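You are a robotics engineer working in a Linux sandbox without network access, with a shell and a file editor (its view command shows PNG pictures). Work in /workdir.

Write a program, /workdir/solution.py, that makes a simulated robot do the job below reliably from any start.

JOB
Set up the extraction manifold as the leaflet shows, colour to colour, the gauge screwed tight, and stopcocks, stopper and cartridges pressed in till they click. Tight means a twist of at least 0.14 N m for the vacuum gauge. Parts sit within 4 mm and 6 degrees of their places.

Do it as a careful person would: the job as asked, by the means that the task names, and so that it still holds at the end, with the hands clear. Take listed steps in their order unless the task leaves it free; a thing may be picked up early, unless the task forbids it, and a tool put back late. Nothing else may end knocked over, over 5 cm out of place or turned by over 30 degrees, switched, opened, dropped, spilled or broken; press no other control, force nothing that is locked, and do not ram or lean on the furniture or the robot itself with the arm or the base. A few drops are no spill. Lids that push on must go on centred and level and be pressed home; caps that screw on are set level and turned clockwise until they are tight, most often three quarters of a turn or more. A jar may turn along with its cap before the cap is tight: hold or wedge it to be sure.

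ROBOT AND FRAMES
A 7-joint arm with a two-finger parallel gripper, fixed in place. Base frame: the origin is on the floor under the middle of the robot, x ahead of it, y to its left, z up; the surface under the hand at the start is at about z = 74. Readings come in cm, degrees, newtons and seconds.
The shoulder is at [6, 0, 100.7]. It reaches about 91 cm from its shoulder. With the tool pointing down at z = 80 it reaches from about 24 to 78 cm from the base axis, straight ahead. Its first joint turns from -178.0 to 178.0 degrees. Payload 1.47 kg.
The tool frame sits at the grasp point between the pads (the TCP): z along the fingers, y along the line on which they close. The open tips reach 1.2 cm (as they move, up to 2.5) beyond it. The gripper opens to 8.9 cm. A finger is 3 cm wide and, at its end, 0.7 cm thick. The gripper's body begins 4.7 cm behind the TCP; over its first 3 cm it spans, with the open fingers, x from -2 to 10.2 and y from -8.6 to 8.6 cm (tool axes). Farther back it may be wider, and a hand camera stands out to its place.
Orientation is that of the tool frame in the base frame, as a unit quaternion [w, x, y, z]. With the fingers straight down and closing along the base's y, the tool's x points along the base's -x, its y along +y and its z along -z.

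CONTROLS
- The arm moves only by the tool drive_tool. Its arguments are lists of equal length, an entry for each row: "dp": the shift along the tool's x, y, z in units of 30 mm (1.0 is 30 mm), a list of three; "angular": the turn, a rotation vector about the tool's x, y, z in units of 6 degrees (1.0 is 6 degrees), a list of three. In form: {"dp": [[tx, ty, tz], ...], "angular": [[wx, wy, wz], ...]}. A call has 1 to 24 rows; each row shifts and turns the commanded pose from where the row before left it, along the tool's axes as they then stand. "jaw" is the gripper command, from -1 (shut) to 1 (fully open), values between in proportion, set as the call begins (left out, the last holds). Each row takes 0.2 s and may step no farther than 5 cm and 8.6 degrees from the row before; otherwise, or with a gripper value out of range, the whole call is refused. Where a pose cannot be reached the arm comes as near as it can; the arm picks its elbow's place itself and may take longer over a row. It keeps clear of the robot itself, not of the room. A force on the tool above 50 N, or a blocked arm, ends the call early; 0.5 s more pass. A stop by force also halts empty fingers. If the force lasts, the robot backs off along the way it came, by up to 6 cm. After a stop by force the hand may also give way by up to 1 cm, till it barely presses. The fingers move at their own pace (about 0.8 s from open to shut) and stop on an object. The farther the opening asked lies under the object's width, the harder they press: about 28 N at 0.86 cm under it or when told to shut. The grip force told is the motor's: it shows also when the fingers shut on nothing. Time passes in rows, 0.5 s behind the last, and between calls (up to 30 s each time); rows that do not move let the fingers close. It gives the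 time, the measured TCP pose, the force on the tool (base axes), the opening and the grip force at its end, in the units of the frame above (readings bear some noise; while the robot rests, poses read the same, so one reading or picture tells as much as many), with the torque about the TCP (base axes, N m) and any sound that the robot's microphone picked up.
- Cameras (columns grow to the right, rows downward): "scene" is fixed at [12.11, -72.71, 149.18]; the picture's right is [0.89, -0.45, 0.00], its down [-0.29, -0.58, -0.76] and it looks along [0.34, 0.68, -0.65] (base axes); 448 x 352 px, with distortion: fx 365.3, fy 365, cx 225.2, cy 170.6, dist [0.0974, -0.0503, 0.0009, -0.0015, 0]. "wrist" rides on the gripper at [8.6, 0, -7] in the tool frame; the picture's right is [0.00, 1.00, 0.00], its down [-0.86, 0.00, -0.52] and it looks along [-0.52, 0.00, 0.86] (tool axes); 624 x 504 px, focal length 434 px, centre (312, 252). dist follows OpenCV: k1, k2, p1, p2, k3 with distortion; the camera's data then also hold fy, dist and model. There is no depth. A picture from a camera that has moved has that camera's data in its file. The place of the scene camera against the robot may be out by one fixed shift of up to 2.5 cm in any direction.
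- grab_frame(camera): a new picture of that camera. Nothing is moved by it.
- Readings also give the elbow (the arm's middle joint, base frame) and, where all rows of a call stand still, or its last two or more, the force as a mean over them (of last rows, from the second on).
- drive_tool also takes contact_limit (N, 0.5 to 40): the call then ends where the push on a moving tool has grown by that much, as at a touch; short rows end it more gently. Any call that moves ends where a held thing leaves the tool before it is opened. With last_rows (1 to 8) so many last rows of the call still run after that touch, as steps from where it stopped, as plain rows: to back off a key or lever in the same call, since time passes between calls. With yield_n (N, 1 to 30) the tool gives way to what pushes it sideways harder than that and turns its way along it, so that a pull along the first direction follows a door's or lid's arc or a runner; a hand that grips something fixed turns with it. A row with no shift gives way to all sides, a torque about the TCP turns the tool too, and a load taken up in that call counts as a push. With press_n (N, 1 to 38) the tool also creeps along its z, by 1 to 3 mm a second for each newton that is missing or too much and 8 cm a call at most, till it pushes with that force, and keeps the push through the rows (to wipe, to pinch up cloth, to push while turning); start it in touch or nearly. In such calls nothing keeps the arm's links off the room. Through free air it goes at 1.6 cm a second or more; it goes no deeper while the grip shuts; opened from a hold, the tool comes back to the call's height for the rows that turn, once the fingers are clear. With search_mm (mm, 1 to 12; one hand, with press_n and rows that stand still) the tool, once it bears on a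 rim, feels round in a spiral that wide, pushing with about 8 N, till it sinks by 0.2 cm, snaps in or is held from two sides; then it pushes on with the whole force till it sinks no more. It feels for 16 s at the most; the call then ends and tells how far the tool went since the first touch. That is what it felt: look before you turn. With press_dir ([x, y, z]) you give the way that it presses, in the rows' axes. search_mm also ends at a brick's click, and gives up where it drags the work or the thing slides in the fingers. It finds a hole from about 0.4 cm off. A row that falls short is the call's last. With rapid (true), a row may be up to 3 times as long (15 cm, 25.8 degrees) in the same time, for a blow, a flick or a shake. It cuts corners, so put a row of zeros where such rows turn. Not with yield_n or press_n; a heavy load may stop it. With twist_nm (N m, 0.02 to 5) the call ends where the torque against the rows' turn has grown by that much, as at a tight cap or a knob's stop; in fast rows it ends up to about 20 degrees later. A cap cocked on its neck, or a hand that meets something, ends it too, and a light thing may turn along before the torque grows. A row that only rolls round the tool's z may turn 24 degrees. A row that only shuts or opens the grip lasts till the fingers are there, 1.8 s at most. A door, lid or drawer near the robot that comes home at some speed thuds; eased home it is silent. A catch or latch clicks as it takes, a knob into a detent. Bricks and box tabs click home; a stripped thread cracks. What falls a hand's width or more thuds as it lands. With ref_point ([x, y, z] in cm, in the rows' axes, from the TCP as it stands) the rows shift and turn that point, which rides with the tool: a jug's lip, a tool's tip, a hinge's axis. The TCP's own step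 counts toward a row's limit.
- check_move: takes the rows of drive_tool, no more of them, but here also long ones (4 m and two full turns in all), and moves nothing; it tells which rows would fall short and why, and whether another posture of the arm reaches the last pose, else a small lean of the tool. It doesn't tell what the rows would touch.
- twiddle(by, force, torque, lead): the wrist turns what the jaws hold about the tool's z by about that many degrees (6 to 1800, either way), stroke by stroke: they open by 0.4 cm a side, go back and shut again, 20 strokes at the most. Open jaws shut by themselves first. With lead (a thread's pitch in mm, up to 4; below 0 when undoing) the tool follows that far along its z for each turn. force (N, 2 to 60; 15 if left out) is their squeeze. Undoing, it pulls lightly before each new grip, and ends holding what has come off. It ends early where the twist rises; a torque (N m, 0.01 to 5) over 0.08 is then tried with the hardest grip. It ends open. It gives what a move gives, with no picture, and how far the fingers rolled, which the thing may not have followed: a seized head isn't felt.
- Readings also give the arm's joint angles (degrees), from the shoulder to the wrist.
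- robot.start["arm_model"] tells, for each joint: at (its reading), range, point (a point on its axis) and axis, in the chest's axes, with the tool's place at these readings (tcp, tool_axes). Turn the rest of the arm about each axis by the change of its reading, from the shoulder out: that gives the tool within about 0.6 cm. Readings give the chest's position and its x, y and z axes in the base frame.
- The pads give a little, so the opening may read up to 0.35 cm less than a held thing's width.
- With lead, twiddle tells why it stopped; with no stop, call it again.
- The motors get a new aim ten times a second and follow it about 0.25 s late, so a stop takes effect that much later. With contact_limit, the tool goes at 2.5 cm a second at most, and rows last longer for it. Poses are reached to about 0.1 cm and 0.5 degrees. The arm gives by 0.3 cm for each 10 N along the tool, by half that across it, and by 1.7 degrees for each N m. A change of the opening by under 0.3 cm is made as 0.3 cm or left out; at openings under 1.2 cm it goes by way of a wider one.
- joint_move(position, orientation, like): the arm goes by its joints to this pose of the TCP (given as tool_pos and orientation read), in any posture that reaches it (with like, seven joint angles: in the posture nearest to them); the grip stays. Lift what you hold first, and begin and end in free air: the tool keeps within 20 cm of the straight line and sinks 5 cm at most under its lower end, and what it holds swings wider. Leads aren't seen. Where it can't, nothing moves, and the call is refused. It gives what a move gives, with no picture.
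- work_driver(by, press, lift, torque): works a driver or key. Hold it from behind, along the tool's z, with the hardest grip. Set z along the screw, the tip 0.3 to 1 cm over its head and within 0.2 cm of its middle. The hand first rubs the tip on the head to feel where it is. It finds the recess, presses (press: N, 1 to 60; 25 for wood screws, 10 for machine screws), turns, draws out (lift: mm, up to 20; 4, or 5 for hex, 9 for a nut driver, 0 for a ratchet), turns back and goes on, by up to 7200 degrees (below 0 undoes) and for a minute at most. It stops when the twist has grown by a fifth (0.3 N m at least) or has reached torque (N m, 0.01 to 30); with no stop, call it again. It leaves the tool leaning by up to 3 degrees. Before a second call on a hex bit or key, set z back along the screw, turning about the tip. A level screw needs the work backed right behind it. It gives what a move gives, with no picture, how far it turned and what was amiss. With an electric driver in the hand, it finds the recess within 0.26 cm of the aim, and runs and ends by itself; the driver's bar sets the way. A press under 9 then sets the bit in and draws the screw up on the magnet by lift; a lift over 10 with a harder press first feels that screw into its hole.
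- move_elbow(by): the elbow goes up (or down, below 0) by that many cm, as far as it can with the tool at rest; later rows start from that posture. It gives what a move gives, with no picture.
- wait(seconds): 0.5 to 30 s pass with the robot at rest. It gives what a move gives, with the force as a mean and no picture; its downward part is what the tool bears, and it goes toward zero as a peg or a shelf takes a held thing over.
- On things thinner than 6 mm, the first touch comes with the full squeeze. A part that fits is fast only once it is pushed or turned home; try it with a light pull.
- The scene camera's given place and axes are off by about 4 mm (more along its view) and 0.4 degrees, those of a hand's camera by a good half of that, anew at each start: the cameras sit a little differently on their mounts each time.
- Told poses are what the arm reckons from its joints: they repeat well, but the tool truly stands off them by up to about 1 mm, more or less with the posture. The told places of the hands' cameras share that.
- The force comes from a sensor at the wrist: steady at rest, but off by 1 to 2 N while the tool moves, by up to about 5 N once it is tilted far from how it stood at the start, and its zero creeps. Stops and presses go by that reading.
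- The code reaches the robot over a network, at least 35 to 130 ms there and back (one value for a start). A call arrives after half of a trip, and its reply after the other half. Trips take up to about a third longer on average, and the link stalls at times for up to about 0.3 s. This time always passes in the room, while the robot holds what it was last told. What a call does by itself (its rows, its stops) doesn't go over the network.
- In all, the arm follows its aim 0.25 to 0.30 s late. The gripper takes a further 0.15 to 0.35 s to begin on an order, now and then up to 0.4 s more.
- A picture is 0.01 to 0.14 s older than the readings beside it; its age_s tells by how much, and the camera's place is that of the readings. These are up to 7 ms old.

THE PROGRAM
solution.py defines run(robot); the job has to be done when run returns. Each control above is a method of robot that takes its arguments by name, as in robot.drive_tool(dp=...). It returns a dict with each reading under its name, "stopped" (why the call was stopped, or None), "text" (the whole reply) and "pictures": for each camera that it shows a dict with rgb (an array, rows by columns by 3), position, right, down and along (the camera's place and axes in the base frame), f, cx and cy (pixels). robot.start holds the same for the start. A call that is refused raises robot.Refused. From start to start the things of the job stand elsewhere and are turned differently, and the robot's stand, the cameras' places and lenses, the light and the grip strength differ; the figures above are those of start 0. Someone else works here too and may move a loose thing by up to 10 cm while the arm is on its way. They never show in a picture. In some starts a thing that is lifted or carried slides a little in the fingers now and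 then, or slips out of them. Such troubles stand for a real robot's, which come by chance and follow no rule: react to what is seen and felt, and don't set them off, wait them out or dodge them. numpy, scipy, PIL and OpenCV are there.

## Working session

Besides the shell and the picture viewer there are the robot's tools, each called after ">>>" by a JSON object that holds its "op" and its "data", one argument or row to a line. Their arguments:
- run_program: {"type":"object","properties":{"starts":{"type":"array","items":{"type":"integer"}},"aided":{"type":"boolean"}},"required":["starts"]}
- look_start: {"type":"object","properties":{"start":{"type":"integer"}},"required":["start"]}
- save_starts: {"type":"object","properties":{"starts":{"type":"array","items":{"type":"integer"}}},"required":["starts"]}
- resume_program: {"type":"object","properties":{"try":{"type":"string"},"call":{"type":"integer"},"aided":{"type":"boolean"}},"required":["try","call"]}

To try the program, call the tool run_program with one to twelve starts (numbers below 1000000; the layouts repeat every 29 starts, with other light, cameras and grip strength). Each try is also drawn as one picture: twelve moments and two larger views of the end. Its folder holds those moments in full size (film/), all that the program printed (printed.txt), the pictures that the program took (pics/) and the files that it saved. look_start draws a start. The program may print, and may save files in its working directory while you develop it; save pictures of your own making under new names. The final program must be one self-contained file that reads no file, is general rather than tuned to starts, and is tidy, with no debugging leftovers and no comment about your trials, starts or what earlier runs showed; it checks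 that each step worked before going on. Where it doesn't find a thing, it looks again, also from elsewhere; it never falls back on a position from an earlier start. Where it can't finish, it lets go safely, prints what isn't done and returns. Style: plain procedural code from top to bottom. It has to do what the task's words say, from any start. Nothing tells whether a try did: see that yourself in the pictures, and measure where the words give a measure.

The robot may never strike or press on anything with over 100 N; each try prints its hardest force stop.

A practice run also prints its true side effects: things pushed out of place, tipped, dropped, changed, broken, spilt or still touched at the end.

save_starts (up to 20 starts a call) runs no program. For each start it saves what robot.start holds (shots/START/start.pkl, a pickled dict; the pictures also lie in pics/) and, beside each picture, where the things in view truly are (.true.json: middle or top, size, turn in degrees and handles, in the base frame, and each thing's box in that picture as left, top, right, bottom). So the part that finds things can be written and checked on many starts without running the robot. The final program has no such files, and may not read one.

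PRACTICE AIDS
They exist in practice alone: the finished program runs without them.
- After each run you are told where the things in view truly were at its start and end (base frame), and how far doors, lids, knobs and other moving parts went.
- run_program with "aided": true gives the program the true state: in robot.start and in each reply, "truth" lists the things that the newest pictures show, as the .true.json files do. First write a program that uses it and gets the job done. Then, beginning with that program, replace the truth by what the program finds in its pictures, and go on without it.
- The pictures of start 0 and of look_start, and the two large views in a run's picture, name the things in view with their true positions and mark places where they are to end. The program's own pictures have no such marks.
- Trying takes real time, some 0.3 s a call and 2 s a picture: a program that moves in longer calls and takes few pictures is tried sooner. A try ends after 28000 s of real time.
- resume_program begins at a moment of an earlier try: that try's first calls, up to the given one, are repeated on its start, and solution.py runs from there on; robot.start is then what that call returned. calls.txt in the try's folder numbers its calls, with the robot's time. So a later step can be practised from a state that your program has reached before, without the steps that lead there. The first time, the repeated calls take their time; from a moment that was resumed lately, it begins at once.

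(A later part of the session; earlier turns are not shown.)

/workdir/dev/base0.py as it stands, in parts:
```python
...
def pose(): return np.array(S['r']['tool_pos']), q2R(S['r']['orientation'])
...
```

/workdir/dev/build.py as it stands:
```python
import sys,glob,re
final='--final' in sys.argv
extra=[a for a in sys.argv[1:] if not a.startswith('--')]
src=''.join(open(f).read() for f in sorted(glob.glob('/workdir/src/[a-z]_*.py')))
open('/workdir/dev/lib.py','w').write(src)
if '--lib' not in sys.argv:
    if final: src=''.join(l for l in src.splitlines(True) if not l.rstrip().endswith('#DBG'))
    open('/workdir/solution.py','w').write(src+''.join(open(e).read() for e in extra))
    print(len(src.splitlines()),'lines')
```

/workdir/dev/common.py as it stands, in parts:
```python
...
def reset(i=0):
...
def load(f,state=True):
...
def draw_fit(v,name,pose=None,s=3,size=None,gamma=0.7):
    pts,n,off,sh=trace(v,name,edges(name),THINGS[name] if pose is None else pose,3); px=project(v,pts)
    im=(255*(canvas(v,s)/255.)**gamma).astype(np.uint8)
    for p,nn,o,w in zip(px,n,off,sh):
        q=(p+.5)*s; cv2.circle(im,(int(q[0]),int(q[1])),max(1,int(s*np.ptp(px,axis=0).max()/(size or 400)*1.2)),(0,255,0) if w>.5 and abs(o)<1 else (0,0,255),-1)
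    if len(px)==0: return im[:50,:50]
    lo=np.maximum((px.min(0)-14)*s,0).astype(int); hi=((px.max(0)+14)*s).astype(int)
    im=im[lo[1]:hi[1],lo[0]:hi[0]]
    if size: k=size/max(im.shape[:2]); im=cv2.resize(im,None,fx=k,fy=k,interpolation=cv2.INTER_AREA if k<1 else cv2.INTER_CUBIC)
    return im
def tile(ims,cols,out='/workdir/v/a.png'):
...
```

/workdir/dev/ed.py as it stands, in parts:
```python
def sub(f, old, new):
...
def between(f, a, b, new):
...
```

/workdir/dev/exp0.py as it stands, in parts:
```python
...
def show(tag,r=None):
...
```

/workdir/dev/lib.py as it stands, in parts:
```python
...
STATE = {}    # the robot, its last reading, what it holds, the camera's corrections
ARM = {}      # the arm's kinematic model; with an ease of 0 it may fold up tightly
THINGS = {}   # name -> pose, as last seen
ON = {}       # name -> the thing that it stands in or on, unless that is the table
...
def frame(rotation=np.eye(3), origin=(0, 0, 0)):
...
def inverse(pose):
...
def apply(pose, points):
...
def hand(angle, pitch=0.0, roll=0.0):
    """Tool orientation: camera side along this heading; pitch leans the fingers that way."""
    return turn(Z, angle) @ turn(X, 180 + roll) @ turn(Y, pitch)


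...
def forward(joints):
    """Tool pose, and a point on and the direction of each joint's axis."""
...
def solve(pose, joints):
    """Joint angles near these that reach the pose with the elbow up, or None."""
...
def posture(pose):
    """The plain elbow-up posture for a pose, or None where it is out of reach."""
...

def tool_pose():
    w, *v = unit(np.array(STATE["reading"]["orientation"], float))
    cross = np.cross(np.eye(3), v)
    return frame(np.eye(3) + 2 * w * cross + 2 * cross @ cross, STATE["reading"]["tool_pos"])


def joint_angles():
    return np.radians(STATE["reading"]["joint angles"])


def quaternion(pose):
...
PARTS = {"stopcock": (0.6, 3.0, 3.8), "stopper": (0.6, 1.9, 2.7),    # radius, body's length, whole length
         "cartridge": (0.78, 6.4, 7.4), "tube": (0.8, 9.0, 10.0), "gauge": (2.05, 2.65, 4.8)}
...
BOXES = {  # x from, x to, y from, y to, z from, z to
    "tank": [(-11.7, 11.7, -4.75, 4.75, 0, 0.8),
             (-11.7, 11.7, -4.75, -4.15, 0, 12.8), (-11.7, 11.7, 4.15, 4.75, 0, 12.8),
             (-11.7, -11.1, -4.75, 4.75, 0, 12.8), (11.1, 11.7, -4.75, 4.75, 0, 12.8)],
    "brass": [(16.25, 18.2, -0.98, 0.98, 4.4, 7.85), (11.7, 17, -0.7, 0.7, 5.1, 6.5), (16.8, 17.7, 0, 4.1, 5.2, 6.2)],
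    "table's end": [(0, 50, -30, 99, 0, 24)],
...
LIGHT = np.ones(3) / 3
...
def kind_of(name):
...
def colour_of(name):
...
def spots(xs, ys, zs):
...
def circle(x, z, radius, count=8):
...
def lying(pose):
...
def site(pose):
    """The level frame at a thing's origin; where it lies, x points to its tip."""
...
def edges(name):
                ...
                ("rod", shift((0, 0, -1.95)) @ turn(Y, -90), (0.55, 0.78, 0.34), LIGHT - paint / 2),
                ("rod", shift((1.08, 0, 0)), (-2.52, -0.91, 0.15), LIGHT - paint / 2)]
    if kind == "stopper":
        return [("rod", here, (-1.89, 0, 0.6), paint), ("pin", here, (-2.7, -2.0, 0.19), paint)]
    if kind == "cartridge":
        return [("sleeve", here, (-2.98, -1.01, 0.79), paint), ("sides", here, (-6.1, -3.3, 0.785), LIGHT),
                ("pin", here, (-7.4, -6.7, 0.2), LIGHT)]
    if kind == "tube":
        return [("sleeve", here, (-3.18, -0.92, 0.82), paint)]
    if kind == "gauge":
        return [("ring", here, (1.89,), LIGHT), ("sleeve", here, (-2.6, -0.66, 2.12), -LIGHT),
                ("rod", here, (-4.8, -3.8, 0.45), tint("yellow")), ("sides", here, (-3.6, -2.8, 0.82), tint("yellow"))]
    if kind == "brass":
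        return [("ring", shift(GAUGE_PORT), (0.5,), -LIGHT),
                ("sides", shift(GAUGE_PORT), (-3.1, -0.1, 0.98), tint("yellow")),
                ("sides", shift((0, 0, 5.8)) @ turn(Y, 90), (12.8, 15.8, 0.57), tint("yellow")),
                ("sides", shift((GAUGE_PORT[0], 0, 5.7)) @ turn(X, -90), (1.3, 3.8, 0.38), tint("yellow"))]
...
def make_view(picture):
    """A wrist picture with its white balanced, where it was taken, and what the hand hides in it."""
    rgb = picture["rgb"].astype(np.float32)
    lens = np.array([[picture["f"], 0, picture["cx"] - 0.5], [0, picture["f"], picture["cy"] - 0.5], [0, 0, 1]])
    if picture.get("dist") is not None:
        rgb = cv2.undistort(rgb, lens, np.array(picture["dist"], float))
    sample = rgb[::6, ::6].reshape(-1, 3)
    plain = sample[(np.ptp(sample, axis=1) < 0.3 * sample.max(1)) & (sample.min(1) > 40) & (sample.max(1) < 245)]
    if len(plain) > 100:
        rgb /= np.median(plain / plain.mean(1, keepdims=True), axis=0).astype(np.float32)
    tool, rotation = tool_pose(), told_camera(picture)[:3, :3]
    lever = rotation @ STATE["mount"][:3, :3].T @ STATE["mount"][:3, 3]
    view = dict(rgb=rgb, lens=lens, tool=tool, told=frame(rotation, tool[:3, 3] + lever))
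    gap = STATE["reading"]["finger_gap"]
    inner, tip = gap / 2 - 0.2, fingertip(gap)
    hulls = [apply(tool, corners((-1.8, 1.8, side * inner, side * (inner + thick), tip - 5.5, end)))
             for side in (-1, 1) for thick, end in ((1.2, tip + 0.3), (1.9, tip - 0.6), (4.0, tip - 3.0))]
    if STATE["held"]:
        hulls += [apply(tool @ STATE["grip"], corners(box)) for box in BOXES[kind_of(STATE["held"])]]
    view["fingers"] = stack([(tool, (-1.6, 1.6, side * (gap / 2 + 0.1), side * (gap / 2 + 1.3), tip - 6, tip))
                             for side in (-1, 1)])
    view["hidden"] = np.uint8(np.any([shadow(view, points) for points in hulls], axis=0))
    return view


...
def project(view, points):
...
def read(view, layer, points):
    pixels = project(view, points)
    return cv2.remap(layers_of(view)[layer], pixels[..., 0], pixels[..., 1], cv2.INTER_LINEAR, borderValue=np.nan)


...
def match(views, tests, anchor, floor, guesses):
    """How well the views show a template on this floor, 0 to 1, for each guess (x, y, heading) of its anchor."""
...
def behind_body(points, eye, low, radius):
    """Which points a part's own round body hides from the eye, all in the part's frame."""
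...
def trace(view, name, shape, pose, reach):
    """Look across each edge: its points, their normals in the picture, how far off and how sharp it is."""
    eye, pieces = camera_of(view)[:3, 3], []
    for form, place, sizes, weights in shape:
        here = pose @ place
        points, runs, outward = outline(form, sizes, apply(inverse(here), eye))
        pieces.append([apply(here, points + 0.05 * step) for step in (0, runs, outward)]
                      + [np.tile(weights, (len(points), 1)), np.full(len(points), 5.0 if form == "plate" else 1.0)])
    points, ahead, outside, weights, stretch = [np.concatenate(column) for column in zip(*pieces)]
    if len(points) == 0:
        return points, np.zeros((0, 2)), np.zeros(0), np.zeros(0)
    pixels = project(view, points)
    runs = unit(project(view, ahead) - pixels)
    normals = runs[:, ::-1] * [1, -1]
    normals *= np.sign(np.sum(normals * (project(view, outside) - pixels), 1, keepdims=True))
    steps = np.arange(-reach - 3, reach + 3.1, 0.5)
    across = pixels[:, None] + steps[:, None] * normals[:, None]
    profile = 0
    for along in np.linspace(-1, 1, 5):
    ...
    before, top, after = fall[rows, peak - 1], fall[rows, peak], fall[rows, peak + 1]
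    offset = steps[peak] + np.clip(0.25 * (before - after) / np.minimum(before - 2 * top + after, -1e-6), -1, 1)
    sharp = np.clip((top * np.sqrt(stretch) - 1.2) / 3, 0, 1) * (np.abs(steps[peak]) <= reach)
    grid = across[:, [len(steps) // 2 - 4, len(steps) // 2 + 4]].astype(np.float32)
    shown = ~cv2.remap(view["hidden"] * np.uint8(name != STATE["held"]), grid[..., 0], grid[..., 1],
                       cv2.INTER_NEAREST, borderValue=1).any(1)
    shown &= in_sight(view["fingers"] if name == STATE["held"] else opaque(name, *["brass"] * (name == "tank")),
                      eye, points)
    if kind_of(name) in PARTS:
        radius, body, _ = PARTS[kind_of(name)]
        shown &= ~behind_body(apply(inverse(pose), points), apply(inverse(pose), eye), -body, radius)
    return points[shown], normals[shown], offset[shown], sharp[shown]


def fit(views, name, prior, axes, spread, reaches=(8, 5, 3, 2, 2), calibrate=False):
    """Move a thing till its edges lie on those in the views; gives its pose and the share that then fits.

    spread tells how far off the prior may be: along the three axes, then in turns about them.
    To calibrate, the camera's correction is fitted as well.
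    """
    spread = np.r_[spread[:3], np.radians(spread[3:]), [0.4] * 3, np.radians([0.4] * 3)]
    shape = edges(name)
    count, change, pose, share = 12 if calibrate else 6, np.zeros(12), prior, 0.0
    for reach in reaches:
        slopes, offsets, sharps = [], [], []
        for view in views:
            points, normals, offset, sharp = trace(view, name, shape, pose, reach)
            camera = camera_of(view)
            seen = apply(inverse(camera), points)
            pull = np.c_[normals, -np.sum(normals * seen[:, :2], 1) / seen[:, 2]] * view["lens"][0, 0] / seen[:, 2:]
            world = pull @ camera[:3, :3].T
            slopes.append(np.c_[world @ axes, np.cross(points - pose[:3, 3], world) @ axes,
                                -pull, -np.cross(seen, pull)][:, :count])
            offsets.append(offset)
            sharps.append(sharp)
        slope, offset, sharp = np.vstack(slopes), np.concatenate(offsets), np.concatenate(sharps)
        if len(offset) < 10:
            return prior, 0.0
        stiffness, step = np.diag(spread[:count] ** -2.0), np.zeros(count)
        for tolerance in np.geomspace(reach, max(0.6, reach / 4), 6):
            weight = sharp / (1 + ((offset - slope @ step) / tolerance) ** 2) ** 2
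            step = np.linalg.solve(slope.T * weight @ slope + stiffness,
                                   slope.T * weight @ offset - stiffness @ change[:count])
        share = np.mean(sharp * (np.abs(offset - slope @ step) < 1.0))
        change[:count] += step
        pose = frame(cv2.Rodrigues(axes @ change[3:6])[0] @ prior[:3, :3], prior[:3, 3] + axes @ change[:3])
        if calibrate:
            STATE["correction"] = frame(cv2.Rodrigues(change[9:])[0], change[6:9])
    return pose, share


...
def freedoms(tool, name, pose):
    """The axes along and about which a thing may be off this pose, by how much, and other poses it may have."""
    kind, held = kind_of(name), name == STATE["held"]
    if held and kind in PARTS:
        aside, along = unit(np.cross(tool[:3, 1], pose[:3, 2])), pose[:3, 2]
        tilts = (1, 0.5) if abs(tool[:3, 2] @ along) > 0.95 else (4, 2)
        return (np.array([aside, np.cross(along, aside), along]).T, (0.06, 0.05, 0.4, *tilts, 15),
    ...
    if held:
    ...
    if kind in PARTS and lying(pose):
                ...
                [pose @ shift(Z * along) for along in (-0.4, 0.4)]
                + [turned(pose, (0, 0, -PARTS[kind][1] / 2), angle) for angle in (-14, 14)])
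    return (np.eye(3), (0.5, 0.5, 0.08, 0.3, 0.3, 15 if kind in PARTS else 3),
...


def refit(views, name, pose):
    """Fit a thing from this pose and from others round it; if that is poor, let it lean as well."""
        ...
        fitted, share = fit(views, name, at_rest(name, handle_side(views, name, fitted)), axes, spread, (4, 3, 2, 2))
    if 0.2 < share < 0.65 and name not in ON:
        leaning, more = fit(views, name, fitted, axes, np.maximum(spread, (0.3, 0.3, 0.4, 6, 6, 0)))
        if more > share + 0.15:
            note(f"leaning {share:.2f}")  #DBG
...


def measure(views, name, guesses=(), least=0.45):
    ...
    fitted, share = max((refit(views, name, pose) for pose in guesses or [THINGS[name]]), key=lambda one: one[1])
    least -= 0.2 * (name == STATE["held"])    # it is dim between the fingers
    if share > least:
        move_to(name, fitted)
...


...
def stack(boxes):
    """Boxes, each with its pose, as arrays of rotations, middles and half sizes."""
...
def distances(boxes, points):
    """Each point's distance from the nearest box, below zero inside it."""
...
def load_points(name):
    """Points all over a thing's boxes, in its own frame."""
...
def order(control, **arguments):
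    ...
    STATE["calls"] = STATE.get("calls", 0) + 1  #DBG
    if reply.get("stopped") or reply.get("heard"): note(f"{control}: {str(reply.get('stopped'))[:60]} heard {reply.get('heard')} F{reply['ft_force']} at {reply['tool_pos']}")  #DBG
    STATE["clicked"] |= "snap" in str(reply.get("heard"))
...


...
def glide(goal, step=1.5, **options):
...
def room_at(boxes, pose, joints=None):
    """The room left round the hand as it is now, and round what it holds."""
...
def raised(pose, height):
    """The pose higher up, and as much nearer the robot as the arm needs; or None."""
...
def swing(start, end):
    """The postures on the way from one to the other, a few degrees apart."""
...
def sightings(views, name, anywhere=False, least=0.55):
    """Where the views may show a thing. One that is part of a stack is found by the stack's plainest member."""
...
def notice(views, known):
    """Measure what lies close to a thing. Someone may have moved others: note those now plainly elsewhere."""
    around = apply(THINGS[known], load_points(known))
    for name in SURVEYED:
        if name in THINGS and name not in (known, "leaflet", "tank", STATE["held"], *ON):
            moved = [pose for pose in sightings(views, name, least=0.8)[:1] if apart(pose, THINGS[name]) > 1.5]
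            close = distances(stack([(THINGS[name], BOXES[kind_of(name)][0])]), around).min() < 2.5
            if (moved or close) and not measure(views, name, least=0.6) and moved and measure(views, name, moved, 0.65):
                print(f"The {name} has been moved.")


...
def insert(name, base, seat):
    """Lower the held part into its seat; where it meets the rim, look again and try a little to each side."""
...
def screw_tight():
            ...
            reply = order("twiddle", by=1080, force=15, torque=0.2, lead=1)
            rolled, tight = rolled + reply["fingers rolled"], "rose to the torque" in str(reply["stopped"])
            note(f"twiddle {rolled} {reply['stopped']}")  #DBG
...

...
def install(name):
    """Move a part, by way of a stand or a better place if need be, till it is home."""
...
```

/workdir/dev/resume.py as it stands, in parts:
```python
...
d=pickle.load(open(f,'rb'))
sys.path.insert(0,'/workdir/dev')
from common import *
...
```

```bash
cd /workdir; cat dev/t_plan.py; cat dev/ed.py; grep -c joint_move runs/017_start4/calls.txt; awk '{if($4=="joint_move") printf "%.1f ", $2-p; p=$2}' runs/017_start4/calls.txt | cut -c1-500; echo; grep -h refused runs/017*/log.txt | cut -d' ' -f3- | sort | uniq -c
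```

```text
from common import *
# dry run of the planner on surveyed layouts
def stock(i):
    reset(i); THINGS.update(pickle.load(open(f'/tmp/things{i}.pkl','rb')))
    THINGS['brass']=THINGS['tank']; ON['brass']='tank'
    sv=lib.survey; lib.survey=lambda o:[]; take_stock(); lib.survey=sv
    for c,x in zip(('green','red','purple','blue','yellow'),HOLES['tube stand'][0]): THINGS[f'{c} tube']=THINGS['tube stand']@shift((x,0,10.5)); ON[f'{c} tube']='tube stand'
if __name__=='__main__':
  for i in map(int,sys.argv[1:]):
    stock(i); out=[]; t0=time.time()
    for n in STEPS:
        o=[]
        for k in range(4):
            t=time.time()
            try: hold,base,seat=plan(n)
            except RuntimeError as e: o.append('FAIL'); base=home_of(n); seat=seats(n,base)[0]
            else: o.append(f"{'T' if base is None else 'H' if base==home_of(n) else 'S'}{STATE['log'][-1].split('cost ')[1].split()[0]}"+(f'({time.time()-t:.0f}s)' if time.time()-t>4 else ''))
            ON.pop(n,None); THINGS[n]=seat if base is None else THINGS[base]@seat
            if base: ON[n]=base
            if base==home_of(n): DONE.add(n); break
        out.append(''.join(w[0] for w in n.split())+':'+','.join(o))
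    print(i,f'{time.time()-t0:.0f}s',len(STATE['spots']),' '.join(out),flush=True)
def sub(f, old, new):
    s=open(f'/workdir/src/{f}').read()
    assert s.count(old)==1, (f, s.count(old), old[:60])
    open(f'/workdir/src/{f}','w').write(s.replace(old,new))
def between(f, a, b, new):
    s=open(f'/workdir/src/{f}').read()
    i=s.index(a); j=s.index(b,i+1) if b else len(s)
    open(f'/workdir/src/{f}','w').write(s[:i]+new+s[j:])
155
3.5 2.0 1.5 2.5 2.1 1.5 1.9 2.4 2.6 2.1 2.5 1.3 7.7 2.0 2.5 2.0 3.7 2.6 2.0 3.8 3.1 5.6 1.5 2.3 1.6 2.2 2.2 3.0 2.2 1.7 3.6 6.1 1.0 1.0 2.5 2.4 1.9 1.1 2.6 1.0 1.1 2.7 0.8 1.7 1.1 2.1 1.0 1.1 3.3 1.3 2.4 1.2 1.0 2.2 1.0 1.1 2.5 2.1 1.2 1.2 2.2 1.0 1.1 3.4 1.3 2.6 2.4 3.9 1.7 1.9 2.2 1.2 3.8 0.9 2.2 1.5 1.6 2.5 1.2 1.6 3.7 1.5 2.0 2.7 2.8 1.4 1.7 1.3 2.0 0.9 1.4 3.9 1.2 2.9 1.4 3.1 1.0 2.6 2.9 1.8 4.5 1.1 1.8 0.9 1.5 3.8 1.2 2.3 1.6 2.7 0.9 1.4 2.6 2.7 0.9 1.3 2.9 1.4 3.4 1.1 2.3 1.4 2.6 0.9 2.3 

     12 refused a move was refused: it found no way there; nothing moved
```

```bash
cd /workdir; cat > dev/dry.py <<'EOF'
"""kinematic stand-in for the robot: exercises planning and motion without pictures"""
from common import *
class Refused(Exception): pass
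class Dry:
    Refused=Refused
    def __init__(s,joints,gap=8.88):
        s.q=np.radians(joints); s.pose=forward(s.q)[0]; s.gap=gap; s.t=0; s.width=1.2; s.warn=[]; s.high=0; s.carry=0
    def reply(s,**k):
        return dict({'t':s.t,'tool_pos':s.pose[:3,3].tolist(),'orientation':quaternion(s.pose),'joint angles':np.degrees(s.q).tolist(),'finger_gap':s.gap,'stopped':None,'ft_force':[0,0,0]},**k)
    def wait(s,seconds): s.t+=seconds; return s.reply()
    def track(s,pose):
        q=s.q
        for i in range(30):
            tool,points,axes=forward(q)
            e=np.r_[(pose[:3,3]-tool[:3,3])/30,cv2.Rodrigues(pose[:3,:3]@tool[:3,:3].T)[0].ravel()]
            if np.linalg.norm(e)<1e-3: break
            J=np.vstack([np.cross(axes,tool[:3,3]-points).T/30,axes.T]); st=J.T@np.linalg.solve(J@J.T+1e-4*np.eye(6),e)
            q=np.clip(q+st*min(1,.3/np.abs(st).max()),ARM['limits'][:,0],ARM['limits'][:,1])
        else: s.warn.append(f'unreach{pose[:3,3].round()}')
        s.q,s.pose=q,pose
    def drive_tool(s,dp,angular,jaw=None,**k):
        if jaw is not None: s.gap=s.width if jaw==-1 and s.width else (jaw+1)/2*8.88
        p=s.pose
        for d,a in zip(dp,angular):
            assert np.linalg.norm(d)*3<5 and np.linalg.norm(a)*6<8.6
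            p=p@frame(cv2.Rodrigues(np.radians(np.array(a,float)*6))[0],np.array(d)*3); s.track(p); s.t+=.2
        s.t+=.5
        if STATE['held']: s.high=max(s.high,p[2,3])
        return s.reply()
    def joint_move(s,position,orientation,like):
        q=np.radians(like); s.t+=1+np.degrees(np.abs(q-s.q).max())/45
        if STATE['held']: s.high=max(s.high,max(forward(j)[0][2,3] for j in swing(s.q,q)))
        s.q=q; STATE['reading']=dict(STATE['reading'],tool_pos=position,orientation=orientation); s.pose=tool_pose(); return s.reply()
    def twiddle(s,**k): return s.reply(**{'fingers rolled':900,'stopped':'rose to the torque'})
def patch():
    lib.note=lambda t: STATE.setdefault('log',[]).append(t)
    lib.look=lambda: dict(tool=tool_pose()); lib.measure=lambda *a,**k: True; lib.notice=lambda *a:None; lib.sightings=lambda *a,**k:[]
    lib.handle_score=lambda *a:100
    def lower(goal,mouth=0): glide(goal); return True
    lib.lower=lower
    def press(force,*a,**k): STATE['clicked']|=force>10
    lib.press=press
    g=lib.grasp
    def grasp(name,hold): STATE['robot'].width=hold['width']; return g(name,hold)
    lib.grasp=grasp
def start(joints=None,gap=8.88):
    r=Dry(joints or STATE['reading']['joint angles'],gap); STATE.update(robot=r,reading=r.reply(),clicked=False,turned=False,log=[]); return r
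os.chdir('/tmp')
EOF
cat > dev/t_way.py <<'EOF'
from dry import *
run,call,name=sys.argv[1:4]
reset(int(run.split('start')[1])); load(f'/workdir/runs/{run}/v{int(call):04d}.pkl'); patch(); r=start(gap=STATE['reading']['finger_gap'])
t=time.time()
try: install(name)
except RuntimeError as e: print('STOP',e)
print('\n'.join(l for l in STATE['log'] if l.startswith(('plan','TROUBLE','way'))), r.warn[:5], f'{time.time()-t:.0f}s high {r.high:.0f}')
EOF
cd dev; python t_way.py 017_start8 892 "red cartridge" | cut -c1-200; python t_way.py 017_start4 1065 "red cartridge"| cut -c1-200
```

```text
At the red cartridge: there is no clear way for the arm.
At the red cartridge: there is no clear way for the arm.
At the red cartridge: there is no clear way for the arm.
At the red cartridge: there is no clear way for the arm.
plan red cartridge -> red stopcock cost 3.0 ease 1 hold 2.2 w1.6 pitch 52 head 0 seat [0.  0.  6.6] 15
TROUBLE red cartridge: there is no clear way for the arm
plan red cartridge -> red stopcock cost 3.0 ease 1 hold 2.2 w1.6 pitch 52 head 0 seat [0.  0.  6.6] 15
TROUBLE red cartridge: there is no clear way for the arm
plan red cartridge -> red stopcock cost 3.0 ease 1 hold 2.2 w1.6 pitch 52 head 0 seat [0.  0.  6.6] 15
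TROUBLE red cartridge: there is no clear way for the arm
plan red cartridge -> red stopcock cost 3.0 ease 1 hold 2.2 w1.6 pitch 52 head 0 seat [0.  0.  6.6] 15
TROUBLE red cartridge: there is no clear way for the arm
plan red cartridge -> red stopcock cost 3.0 ease 1 hold 2.2 w1.6 pitch 52 head 0 seat [0.  0.  6.6] 15 [] 7s high 108
At the red cartridge: there is no clear way for the arm.
At the red cartridge: there is no clear way for the arm.
At the red cartridge: there is no clear way for the arm.
At the red cartridge: there is no clear way for the arm.
At the red cartridge: there is no clear way for the arm.
At the red cartridge: there is no clear way for the arm.
At the red cartridge: there is no clear way for the arm.
STOP the red cartridge could not be put in its place
plan red cartridge -> None cost 15.5 ease 1 hold 2.7 w1.6 pitch -20 head 180 seat [38.3 22.8 75.1] 3
TROUBLE red cartridge: there is no clear way for the arm
TROUBLE red cartridge: there is no clear way for the arm
TROUBLE red cartridge: there is no clear way for the arm
TROUBLE red cartridge: there is no clear way for the arm
TROUBLE red cartridge: there is no clear way for the arm
TROUBLE red cartridge: there is no clear way for the arm
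TROUBLE red cartridge: there is no clear way for the arm [] 11s high 82
```

```bash
cd /workdir/dev; cat > /tmp/dbg.py <<'EOF'
import sys; sys.path.insert(0,'/workdir/dev')
from dry import *
run,call,name=sys.argv[1:4]
reset(int(run.split('start')[1])); load(f'/workdir/runs/{run}/v{int(call):04d}.pkl'); patch(); r=start(gap=STATE['reading']['finger_gap'])
ps=lib.plan_swings
def dbg(boxes,goal):
    out=ps(boxes,goal)
    if out is None:
        s,e=joint_angles(),posture(goal)
        print('here',tool_pose()[:3,3].round(),np.degrees(s).round(),room_at(boxes,tool_pose(),s),'goal',goal[:3,3].round(),None if e is None else np.degrees(e).round(),room_at(boxes,goal))
        if e is not None: print([round(room_at(boxes,forward(j)[0],j),1) for j in swing(s,e)])
        for h in (2,6,12,20): print(h,[None if p is None else (p[:3,3].round(),np.degrees(posture(p)).round()) for p in (raised(tool_pose(),h),raised(goal,h))])
        sys.exit()
    return out
lib.plan_swings=dbg
install(name)
EOF
python /tmp/dbg.py 017_start8 892 "red cartridge" | cut -c1-400; python /tmp/dbg.py 017_start4 1065 "red cartridge"| cut -c1-400
```

```text
here [37. 26. 80.] [ 72.  28.  -1. 158.  58. -55.   7.] 3.1221341659559814 goal [ 28.  59. 102.] [ 82.  51.  -0.  38. -33. 105. -70.] 4.552745964464418
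[np.float64(1.3), np.float64(0.2), np.float64(0.1), np.float64(-0.7), np.float64(-1.4), np.float64(-2.0), np.float64(-2.5), np.float64(-2.9), np.float64(-3.3), np.float64(-3.5), np.float64(-3.7), np.float64(-3.8), np.float64(-3.9), np.float64(-3.9), np.float64(-3.8), np.float64(-3.7), np.float64(-3.5), np.float64(-3.3), np.float64(-3.2), np.float64(-2.9), np.float64(-2.6), np.float64(-3.0), np.flo
2 [(array([37., 26., 82.]), array([ 72.,  23.,  -1., 159.,  62., -53.,   2.])), (array([ 27.,  56., 104.]), array([ 83.,  39.,  -1.,  55., -32., 101., -67.]))]
6 [(array([37., 26., 86.]), array([ 74.,  13.,  -0., 158.,  71., -49., -10.])), (array([ 27.,  56., 108.]), array([ 83.,  43.,  -0.,  42., -33., 109., -72.]))]
12 [(array([37., 26., 92.]), array([ 75.,   1.,  -1., 154.,  87., -46., -32.])), (array([ 26.,  53., 114.]), array([ 84.,  40.,  -0.,  37., -35., 116., -75.]))]
20 [(array([ 37.,  26., 100.]), array([ 48., -35.,   1., 158., -69.,  33.,  94.])), (array([ 23.,  45., 122.]), array([ 87.,  20.,  -0.,  54., -35., 120., -75.]))]
here [44. -7. 82.] [ -4.  -5.  -6. 157.  41.  14. 113.] 3.014949933042417 goal [41. 22. 82.] [  31.   -2.    1.  153.  -41.   15. -113.] 3.316259467533548
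[np.float64(3.1), np.float64(3.1), np.float64(2.6), np.float64(2.1), np.float64(1.7), np.float64(1.3), np.float64(0.9), np.float64(0.6), np.float64(0.6), np.float64(0.7), np.float64(0.8), np.float64(0.8), np.float64(0.5), np.float64(-0.0), np.float64(-0.7), np.float64(-1.2), np.float64(-1.6), np.float64(-2.4), np.float64(-2.6), np.float64(-2.4), np.float64(-2.2), np.float64(-2.6), np.float64(-2.9)
2 [(array([44., -7., 84.]), array([-10.,  -9.,  -1., 157.,  34.,  17., 118.])), (array([41., 22., 84.]), array([  32.,   -6.,    0.,  153.,  -34.,   18., -119.]))]
6 [(array([44., -7., 88.]), array([-13., -17.,  -1., 156.,  25.,  25., 127.])), (array([41., 22., 88.]), array([  34.,  -12.,    1.,  152.,  -25.,   25., -127.]))]
12 [(array([44., -7., 94.]), array([-14., -25.,  -1., 152.,  18.,  37., 133.])), (array([41., 22., 94.]), array([  36.,  -20.,    1.,  148.,  -18.,   37., -133.]))]
20 [(array([ 44.,  -7., 102.]), array([-16., -30.,  -0., 143.,  15.,  52., 137.])), (array([ 41.,  22., 102.]), array([  38.,  -26.,   -0.,  139.,  -15.,   51., -137.]))]
```

```bash
cd /workdir/dev; cat > /tmp/st.py <<'EOF'
import sys; sys.path.insert(0,'/workdir/dev')
from common import *
ims=[]
for run in sorted(glob.glob('/workdir/runs/017_start*')+glob.glob('/workdir/runs/015_start*')+glob.glob('/workdir/runs/013_start*')):
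    seen=[]
    reset(int(run.split('start')[1]))
    for l in open(run+'/log.txt'):
        m=re.match(r'(\d+) t\d+ measure stopper (\d\.\d\d) d.* at \[(.*)\]',l)
        if not m or float(m[2])<0.4: continue
        at=np.array([float(x) for x in m[3].split()])
        if at[2]>90 or sum(np.linalg.norm(at-s)<1.5 for s in seen)>=1: continue
        f=f'{run}/v{int(m[1]):04d}.pkl'
        if not os.path.exists(f): continue
        seen.append(at); v=load(f); STATE['log']=[]
        if 'stopper' not in THINGS: continue
        c=[p for p in [THINGS['stopper']]+sightings([v],'stopper',True) if np.linalg.norm(p[:3,3]-at)<1.2]
        if not c: continue
        p,s=max((refit([v],'stopper',q) for q in c),key=lambda o:o[1])
        inn=np.nanmedian(read(v,'light',apply(p,spots(0,0,np.linspace(-1.6,-.3,6)))[None])); 
        S=site(p); out=np.nanmedian(read(v,'light',apply(S,circle(1,0,2.0,16))[None]))
        print(len(ims),run[-11:],m[1],m[2],f'{s:.2f}',at.round(1),f'ratio {np.exp(out-inn):.1f} in {np.exp(inn):.0f}')
        ims.append(draw_fit(v,'stopper',p,4,150,.6))
tile(ims,8)
EOF
python /tmp/st.py
```

```text
0 /015_start0 527 0.77 0.85 [34.3  0.8 74.6] ratio 2.7 in 35
1 /015_start0 545 0.76 0.85 [ 40.7 -24.7  74.6] ratio 2.8 in 34
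2 /015_start9 545 0.73 0.81 [ 56.7 -15.5  74.6] ratio 2.2 in 35
3 /015_start9 566 0.77 0.85 [ 34.9 -35.3  74.6] ratio 2.6 in 39
4 /015_start9 566 0.48 0.50 [ 26.7 -31.3  74.6] ratio 1.8 in 58
5 /017_start0 266 0.91 0.91 [34.2  0.8 74.6] ratio 3.5 in 29
6 /017_start0 473 0.67 0.70 [41.2 21.9 74.6] ratio 2.2 in 35
7 /017_start0 505 0.56 0.56 [51.3  0.8 74.6] ratio 1.5 in 76
8 /017_start0 573 0.47 0.47 [52.5 -3.2 74.6] ratio 1.5 in 52
9 /017_start0 793 0.40 0.40 [ 32.2 -31.7  74.6] ratio 1.2 in 50
10 017_start10 318 0.76 0.76 [ 63.  -29.5  74.6] ratio 2.8 in 33
11 /017_start4 356 0.83 0.85 [ 36.  -25.8  74.6] ratio 2.6 in 35
12 /017_start4 356 0.40 0.40 [ 26.8 -25.1  74.6] ratio 1.8 in 57
13 /017_start4 374 0.75 0.80 [39.  27.6 74.6] ratio 2.3 in 39
14 /017_start5 60 0.93 0.93 [64.6 -1.5 74.6] ratio 2.2 in 42
15 /017_start6 377 0.83 0.83 [45.1 57.  74.6] ratio 2.7 in 30
16 /017_start6 377 0.59 0.59 [44.2 55.4 74.6] ratio 2.7 in 30
17 /017_start6 398 0.83 0.83 [11.6 48.7 74.6] ratio 3.1 in 29
18 /017_start6 470 0.41 0.41 [-3.3 59.8 78.5] ratio 4.8 in 19
19 /017_start6 484 0.55 0.55 [52.1 41.2 74.6] ratio 1.3 in 52
20 /017_start6 502 0.43 0.43 [61.1 18.4 74.6] ratio 0.7 in 77
21 /017_start6 555 0.51 0.51 [44.  27.3 74.6] ratio 2.9 in 21
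22 /017_start6 580 0.42 0.42 [60.6 20.4 74.6] ratio 0.8 in 63
23 /017_start6 609 0.87 0.87 [47.8 27.4 74.6] ratio 2.7 in 23
24 /017_start6 619 0.61 0.61 [44.8 16.6 74.6] ratio 3.0 in 20
25 /017_start7 363 0.78 0.78 [ 34.7 -14.5  74.6] ratio 2.5 in 43
26 /017_start7 381 0.78 0.78 [37.6 26.2 74.6] ratio 2.7 in 36
27 /017_start8 346 0.87 0.87 [42.4 22.5 74.6] ratio 2.7 in 34
28 /017_start8 346 0.40 0.40 [35.7 15.4 74.6] ratio 0.6 in 129
29 /017_start8 364 0.89 0.89 [27.5 36.5 74.3] ratio 2.9 in 30
30 /017_start9 349 0.82 0.82 [ 56.7 -15.5  74.6] ratio 2.2 in 33
31 /017_start9 349 0.57 0.57 [ 51.8 -21.5  74.6] ratio 0.7 in 89
32 /017_start9 368 0.83 0.84 [ 35.  -35.   74.6] ratio 2.4 in 43
33 /017_start9 385 0.57 0.57 [ 53.2 -22.8  74.6] ratio 2.2 in 27
34 /017_start9 388 0.52 0.52 [ 52.8 -24.7  74.6] ratio 2.4 in 27
35 /017_start9 388 0.40 0.40 [ 50.2 -18.3  74.6] ratio 1.5 in 48
```

View /workdir/v/a.png

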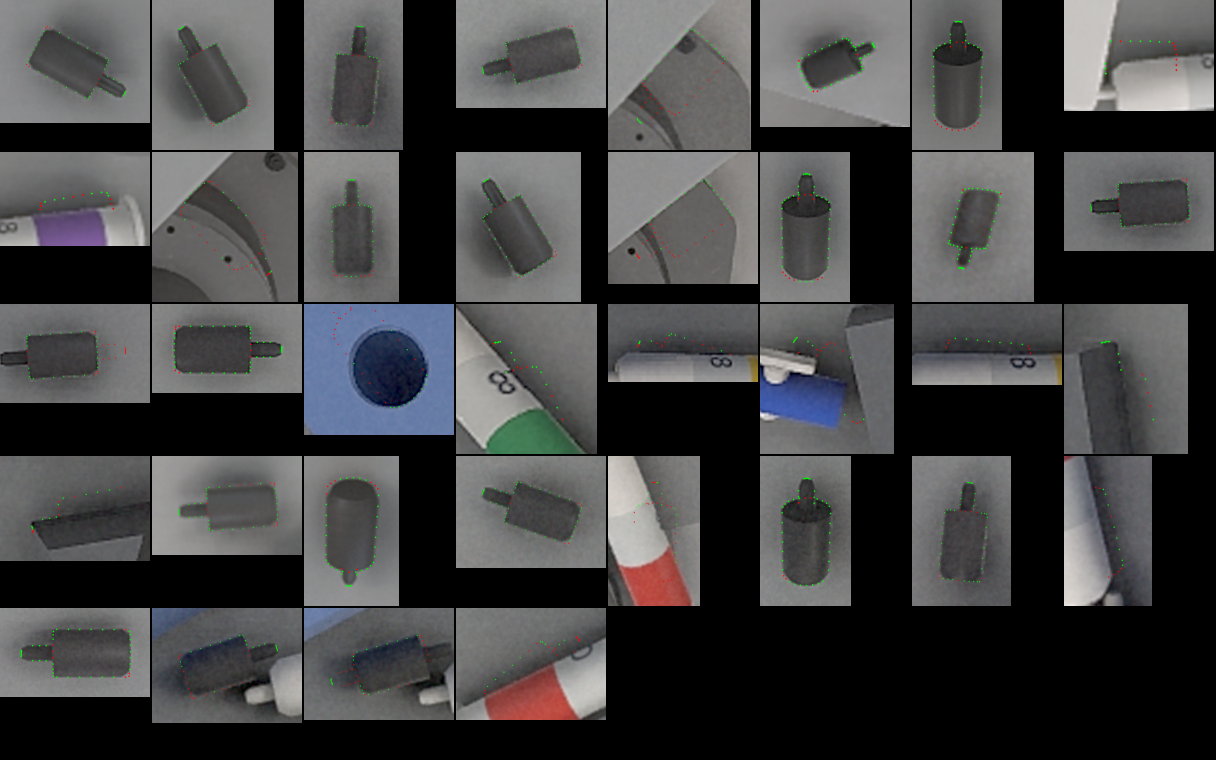

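```bash
cd /workdir/dev; cat > /tmp/e.py <<'EOF'
import sys; sys.path.insert(0,'/workdir/dev')
from ed import *
sub('b_things.py','''[("sleeve", here, (-3.18, -0.92, 0.82), paint)]''','''[("sleeve", here, (-3.18, -0.92, 0.82), paint - 0.7 * LIGHT * (colour_of(name) != "yellow"))]''')
# hidden outline counts against a loose part
between('c_vision.py','''    if len(points) == 0:
        return points, np.zeros((0, 2))''','''    pixels = project(view, points)
    runs''','''    if kind_of(name) in PARTS:
        radius, body, _ = PARTS[kind_of(name)]
        free = ~behind_body(apply(inverse(pose), points), apply(inverse(pose), eye), -body, radius)
        points, ahead, outside, weights, stretch = [one[free] for one in (points, ahead, outside, weights, stretch)]
    if len(points) == 0:
        return points, np.zeros((0, 2)), np.zeros(0), np.zeros(0), np.zeros(0, bool)
''')
between('c_vision.py','''    if kind_of(name) in PARTS:
        radius, body, _ = PARTS[kind_of(name)]
        shown &= ~behind''','''

def fit(''','''    return points[shown], normals[shown], offset[shown], sharp[shown], shown
''')
sub('c_vision.py','''"""Look across each edge: its points, their normals in the picture, how far off and how sharp it is."""''','''"""Look across each edge: its points in sight, their normals, how far off and how sharp it is, and which show."""''')
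sub('c_vision.py','''        slopes, offsets, sharps = [], [], []
''','''        slopes, offsets, sharps, whole = [], [], [], 0
''')
sub('c_vision.py','''points, normals, offset, sharp = trace(view, name, shape, pose, reach)
''','''points, normals, offset, sharp, shown = trace(view, name, shape, pose, reach)
''')
sub('c_vision.py','''            sharps.append(sharp)
''','''            sharps.append(sharp)
            whole += len(shown) * (kind_of(name) in PARTS and lying(pose) and name != STATE["held"])
''')
sub('c_vision.py','''share = np.mean(sharp * (np.abs(offset - slope @ step) < 1.0))''','''share = np.sum(sharp * (np.abs(offset - slope @ step) < 1.0)) / max(len(offset), 0.8 * whole)''')
sub('c_vision.py','''tilts = (1, 0.5) if abs(tool[:3, 2] @ along) > 0.95 else (4, 2)''','''tilts = (1, 0.5) if abs(tool[:3, 2] @ along) > 0.95 else (4, 0.5 if kind == "cartridge" else 1.5)''')
sub('c_vision.py','''for angle in (-14, 14)])''','''for angle in (-14, 14, 180)])''')
sub('c_vision.py','''    if 0.2 < share < 0.65 and name not in ON:
        leaning, more = fit(views, name, fitted, axes, np.maximum(spread, (0.3, 0.3, 0.4, 6, 6, 0)))
        if more > share + 0.15:''','''    if 0.2 < share < 0.65 and kind_of(name) in PARTS and lying(pose) and not held:
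        leaning, more = fit(views, name, fitted, axes, np.maximum(spread, (0, 0, 0.4, 0, 6, 0)))
        lowest = min(apply(leaning - fitted, [(0, 0, 0), (0, 0, -PARTS[kind_of(name)][1])])[:, 2])
        if more > share + 0.15 and lowest > -0.12:''')
sub('c_vision.py','''    least -= 0.2 * (name == STATE["held"])    # it is dim between the fingers
''','''    if name == STATE["held"] or name in ON and kind_of(name) in PARTS:    # it is hemmed in, and dim
        least -= 0.17
''')
sub('e_looking.py','''            close = distances(stack([(THINGS[name], BOXES[kind_of(name)][0])]), around).min() < 2.5
''','''            close = loose and distances(stack([(THINGS[name], BOXES[kind_of(name)][0])]), around).min() < 2.5
''')
sub('e_looking.py','''    around = apply(THINGS[known], load_points(known))
''','''    around, loose = apply(THINGS[known], load_points(known)), lying(THINGS[known])
''')
sub('e_looking.py','"""Measure what lies close to a thing.','"""Measure what is close to a lying part.')
EOF
python /tmp/e.py; sed -i 's/pts,n,off,sh=trace/pts,n,off,sh,_=trace/' common.py; grep -n "trace(" *.py | grep -v lib.py | cut -c1-80; for s in 1 2 3 5; do python t_re.py 017_start$s "(blue|purple|green) tube" | head -12 | awk '{printf "%s %s %s>%s%s %s | ", $1,$2,$3,substr($4,1,1),"",$6}'; echo; done; python /tmp/st.py | awk '{printf "%s:%s>%s ", $1,$4,$5}'
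```

```text
common.py:43:    pts,n,off,sh,_=trace(v,name,edges(name),THINGS[name] if pose is
t_brass.py:18:            pts,n,off,s=trace(v,'tank',[e],T,5)
t_see.py:9:        pts,nn,off,sh=trace(v,n,edges(n),THINGS[n],3); px=project(v,p
t_size.py:22:            pts,nn,off,s=trace(v,n,[e],P2,3)
t_two.py:14:        pts=trace(v,n,edges(n),THINGS[n],3)[0]
270 U 0.82>g 0.87 | 275 U 0.79>g 1.00 | 292 H 0.45>g 0.69 | 301 U 0.61>g 0.50 | 308 U 0.42>b 0.83 | 314 U 0.41>b 0.84 | 353 L 0.26>b 0.34 | 356 L 0.34>b 0.29 | 359 L 0.26>b 0.25 | 362 L 0.25>b 0.29 | 365 L 0.29>b 0.27 | 404 L 0.29>b 0.34 | 
220 U 0.68>g 0.80 | 227 U 0.88>g 0.97 | 243 H 0.45>g 0.69 | 251 U 0.49>g 0.44 | 256 U 0.50>b 0.68 | 261 U 0.82>b 0.78 | 274 H 0.33>b 0.54 | 282 U 0.61>b 0.56 | 289 U 0.21>p 0.75 | 295 U 0.26>p 0.67 | 329 L 0.32>p 0.31 | 332 L 0.27>p 0.28 | 
210 U 0.87>g 0.89 | 215 U 0.91>g 1.00 | 232 H 0.49>g 0.85 | 241 U 0.61>g 0.48 | 248 U 0.39>b 0.84 | 254 U 0.44>b 0.84 | 293 L 0.27>b 0.11 | 296 L 0.18>b 0.05 | 300 L 0.32>b 0.29 | 303 L 0.28>b 0.43 | 306 L 0.31>b 0.30 | 309 L 0.29>b 0.26 | 
206 U 0.85>g 0.83 | 211 U 0.89>g 0.92 | 226 H 0.48>g 0.50 | 235 U 0.56>g 0.64 | 242 U 0.36>b 0.81 | 248 U 0.37>b 0.80 | 288 L 0.32>b 0.21 | 293 L 0.84>b 0.22 | 298 L 0.02>b 0.04 | 303 L 0.85>b 0.29 | 316 L 0.91>b 0.38 | 321 L 0.00>b 0.03 | 
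0:0.77>0.85 1:0.76>0.85 2:0.73>0.81 3:0.77>0.85 4:0.48>0.50 5:0.91>0.91 6:0.67>0.70 7:0.56>0.46 8:0.47>0.31 9:0.40>0.40 10:0.76>0.76 11:0.83>0.85 12:0.40>0.40 13:0.75>0.80 14:0.93>0.93 15:0.83>0.83 16:0.59>0.81 17:0.83>0.83 18:0.41>0.39 19:0.55>0.30 20:0.43>0.24 21:0.51>0.32 22:0.42>0.16 23:0.87>0.40 24:0.61>0.23 25:0.78>0.78 26:0.78>0.78 27:0.87>0.87 28:0.40>0.39 29:0.89>0.75 30:0.82>0.82 31:0.57>0.23 32:0.83>0.84 33:0.57>0.57 34:0.52>0.52 35:0.40>0.27 
```

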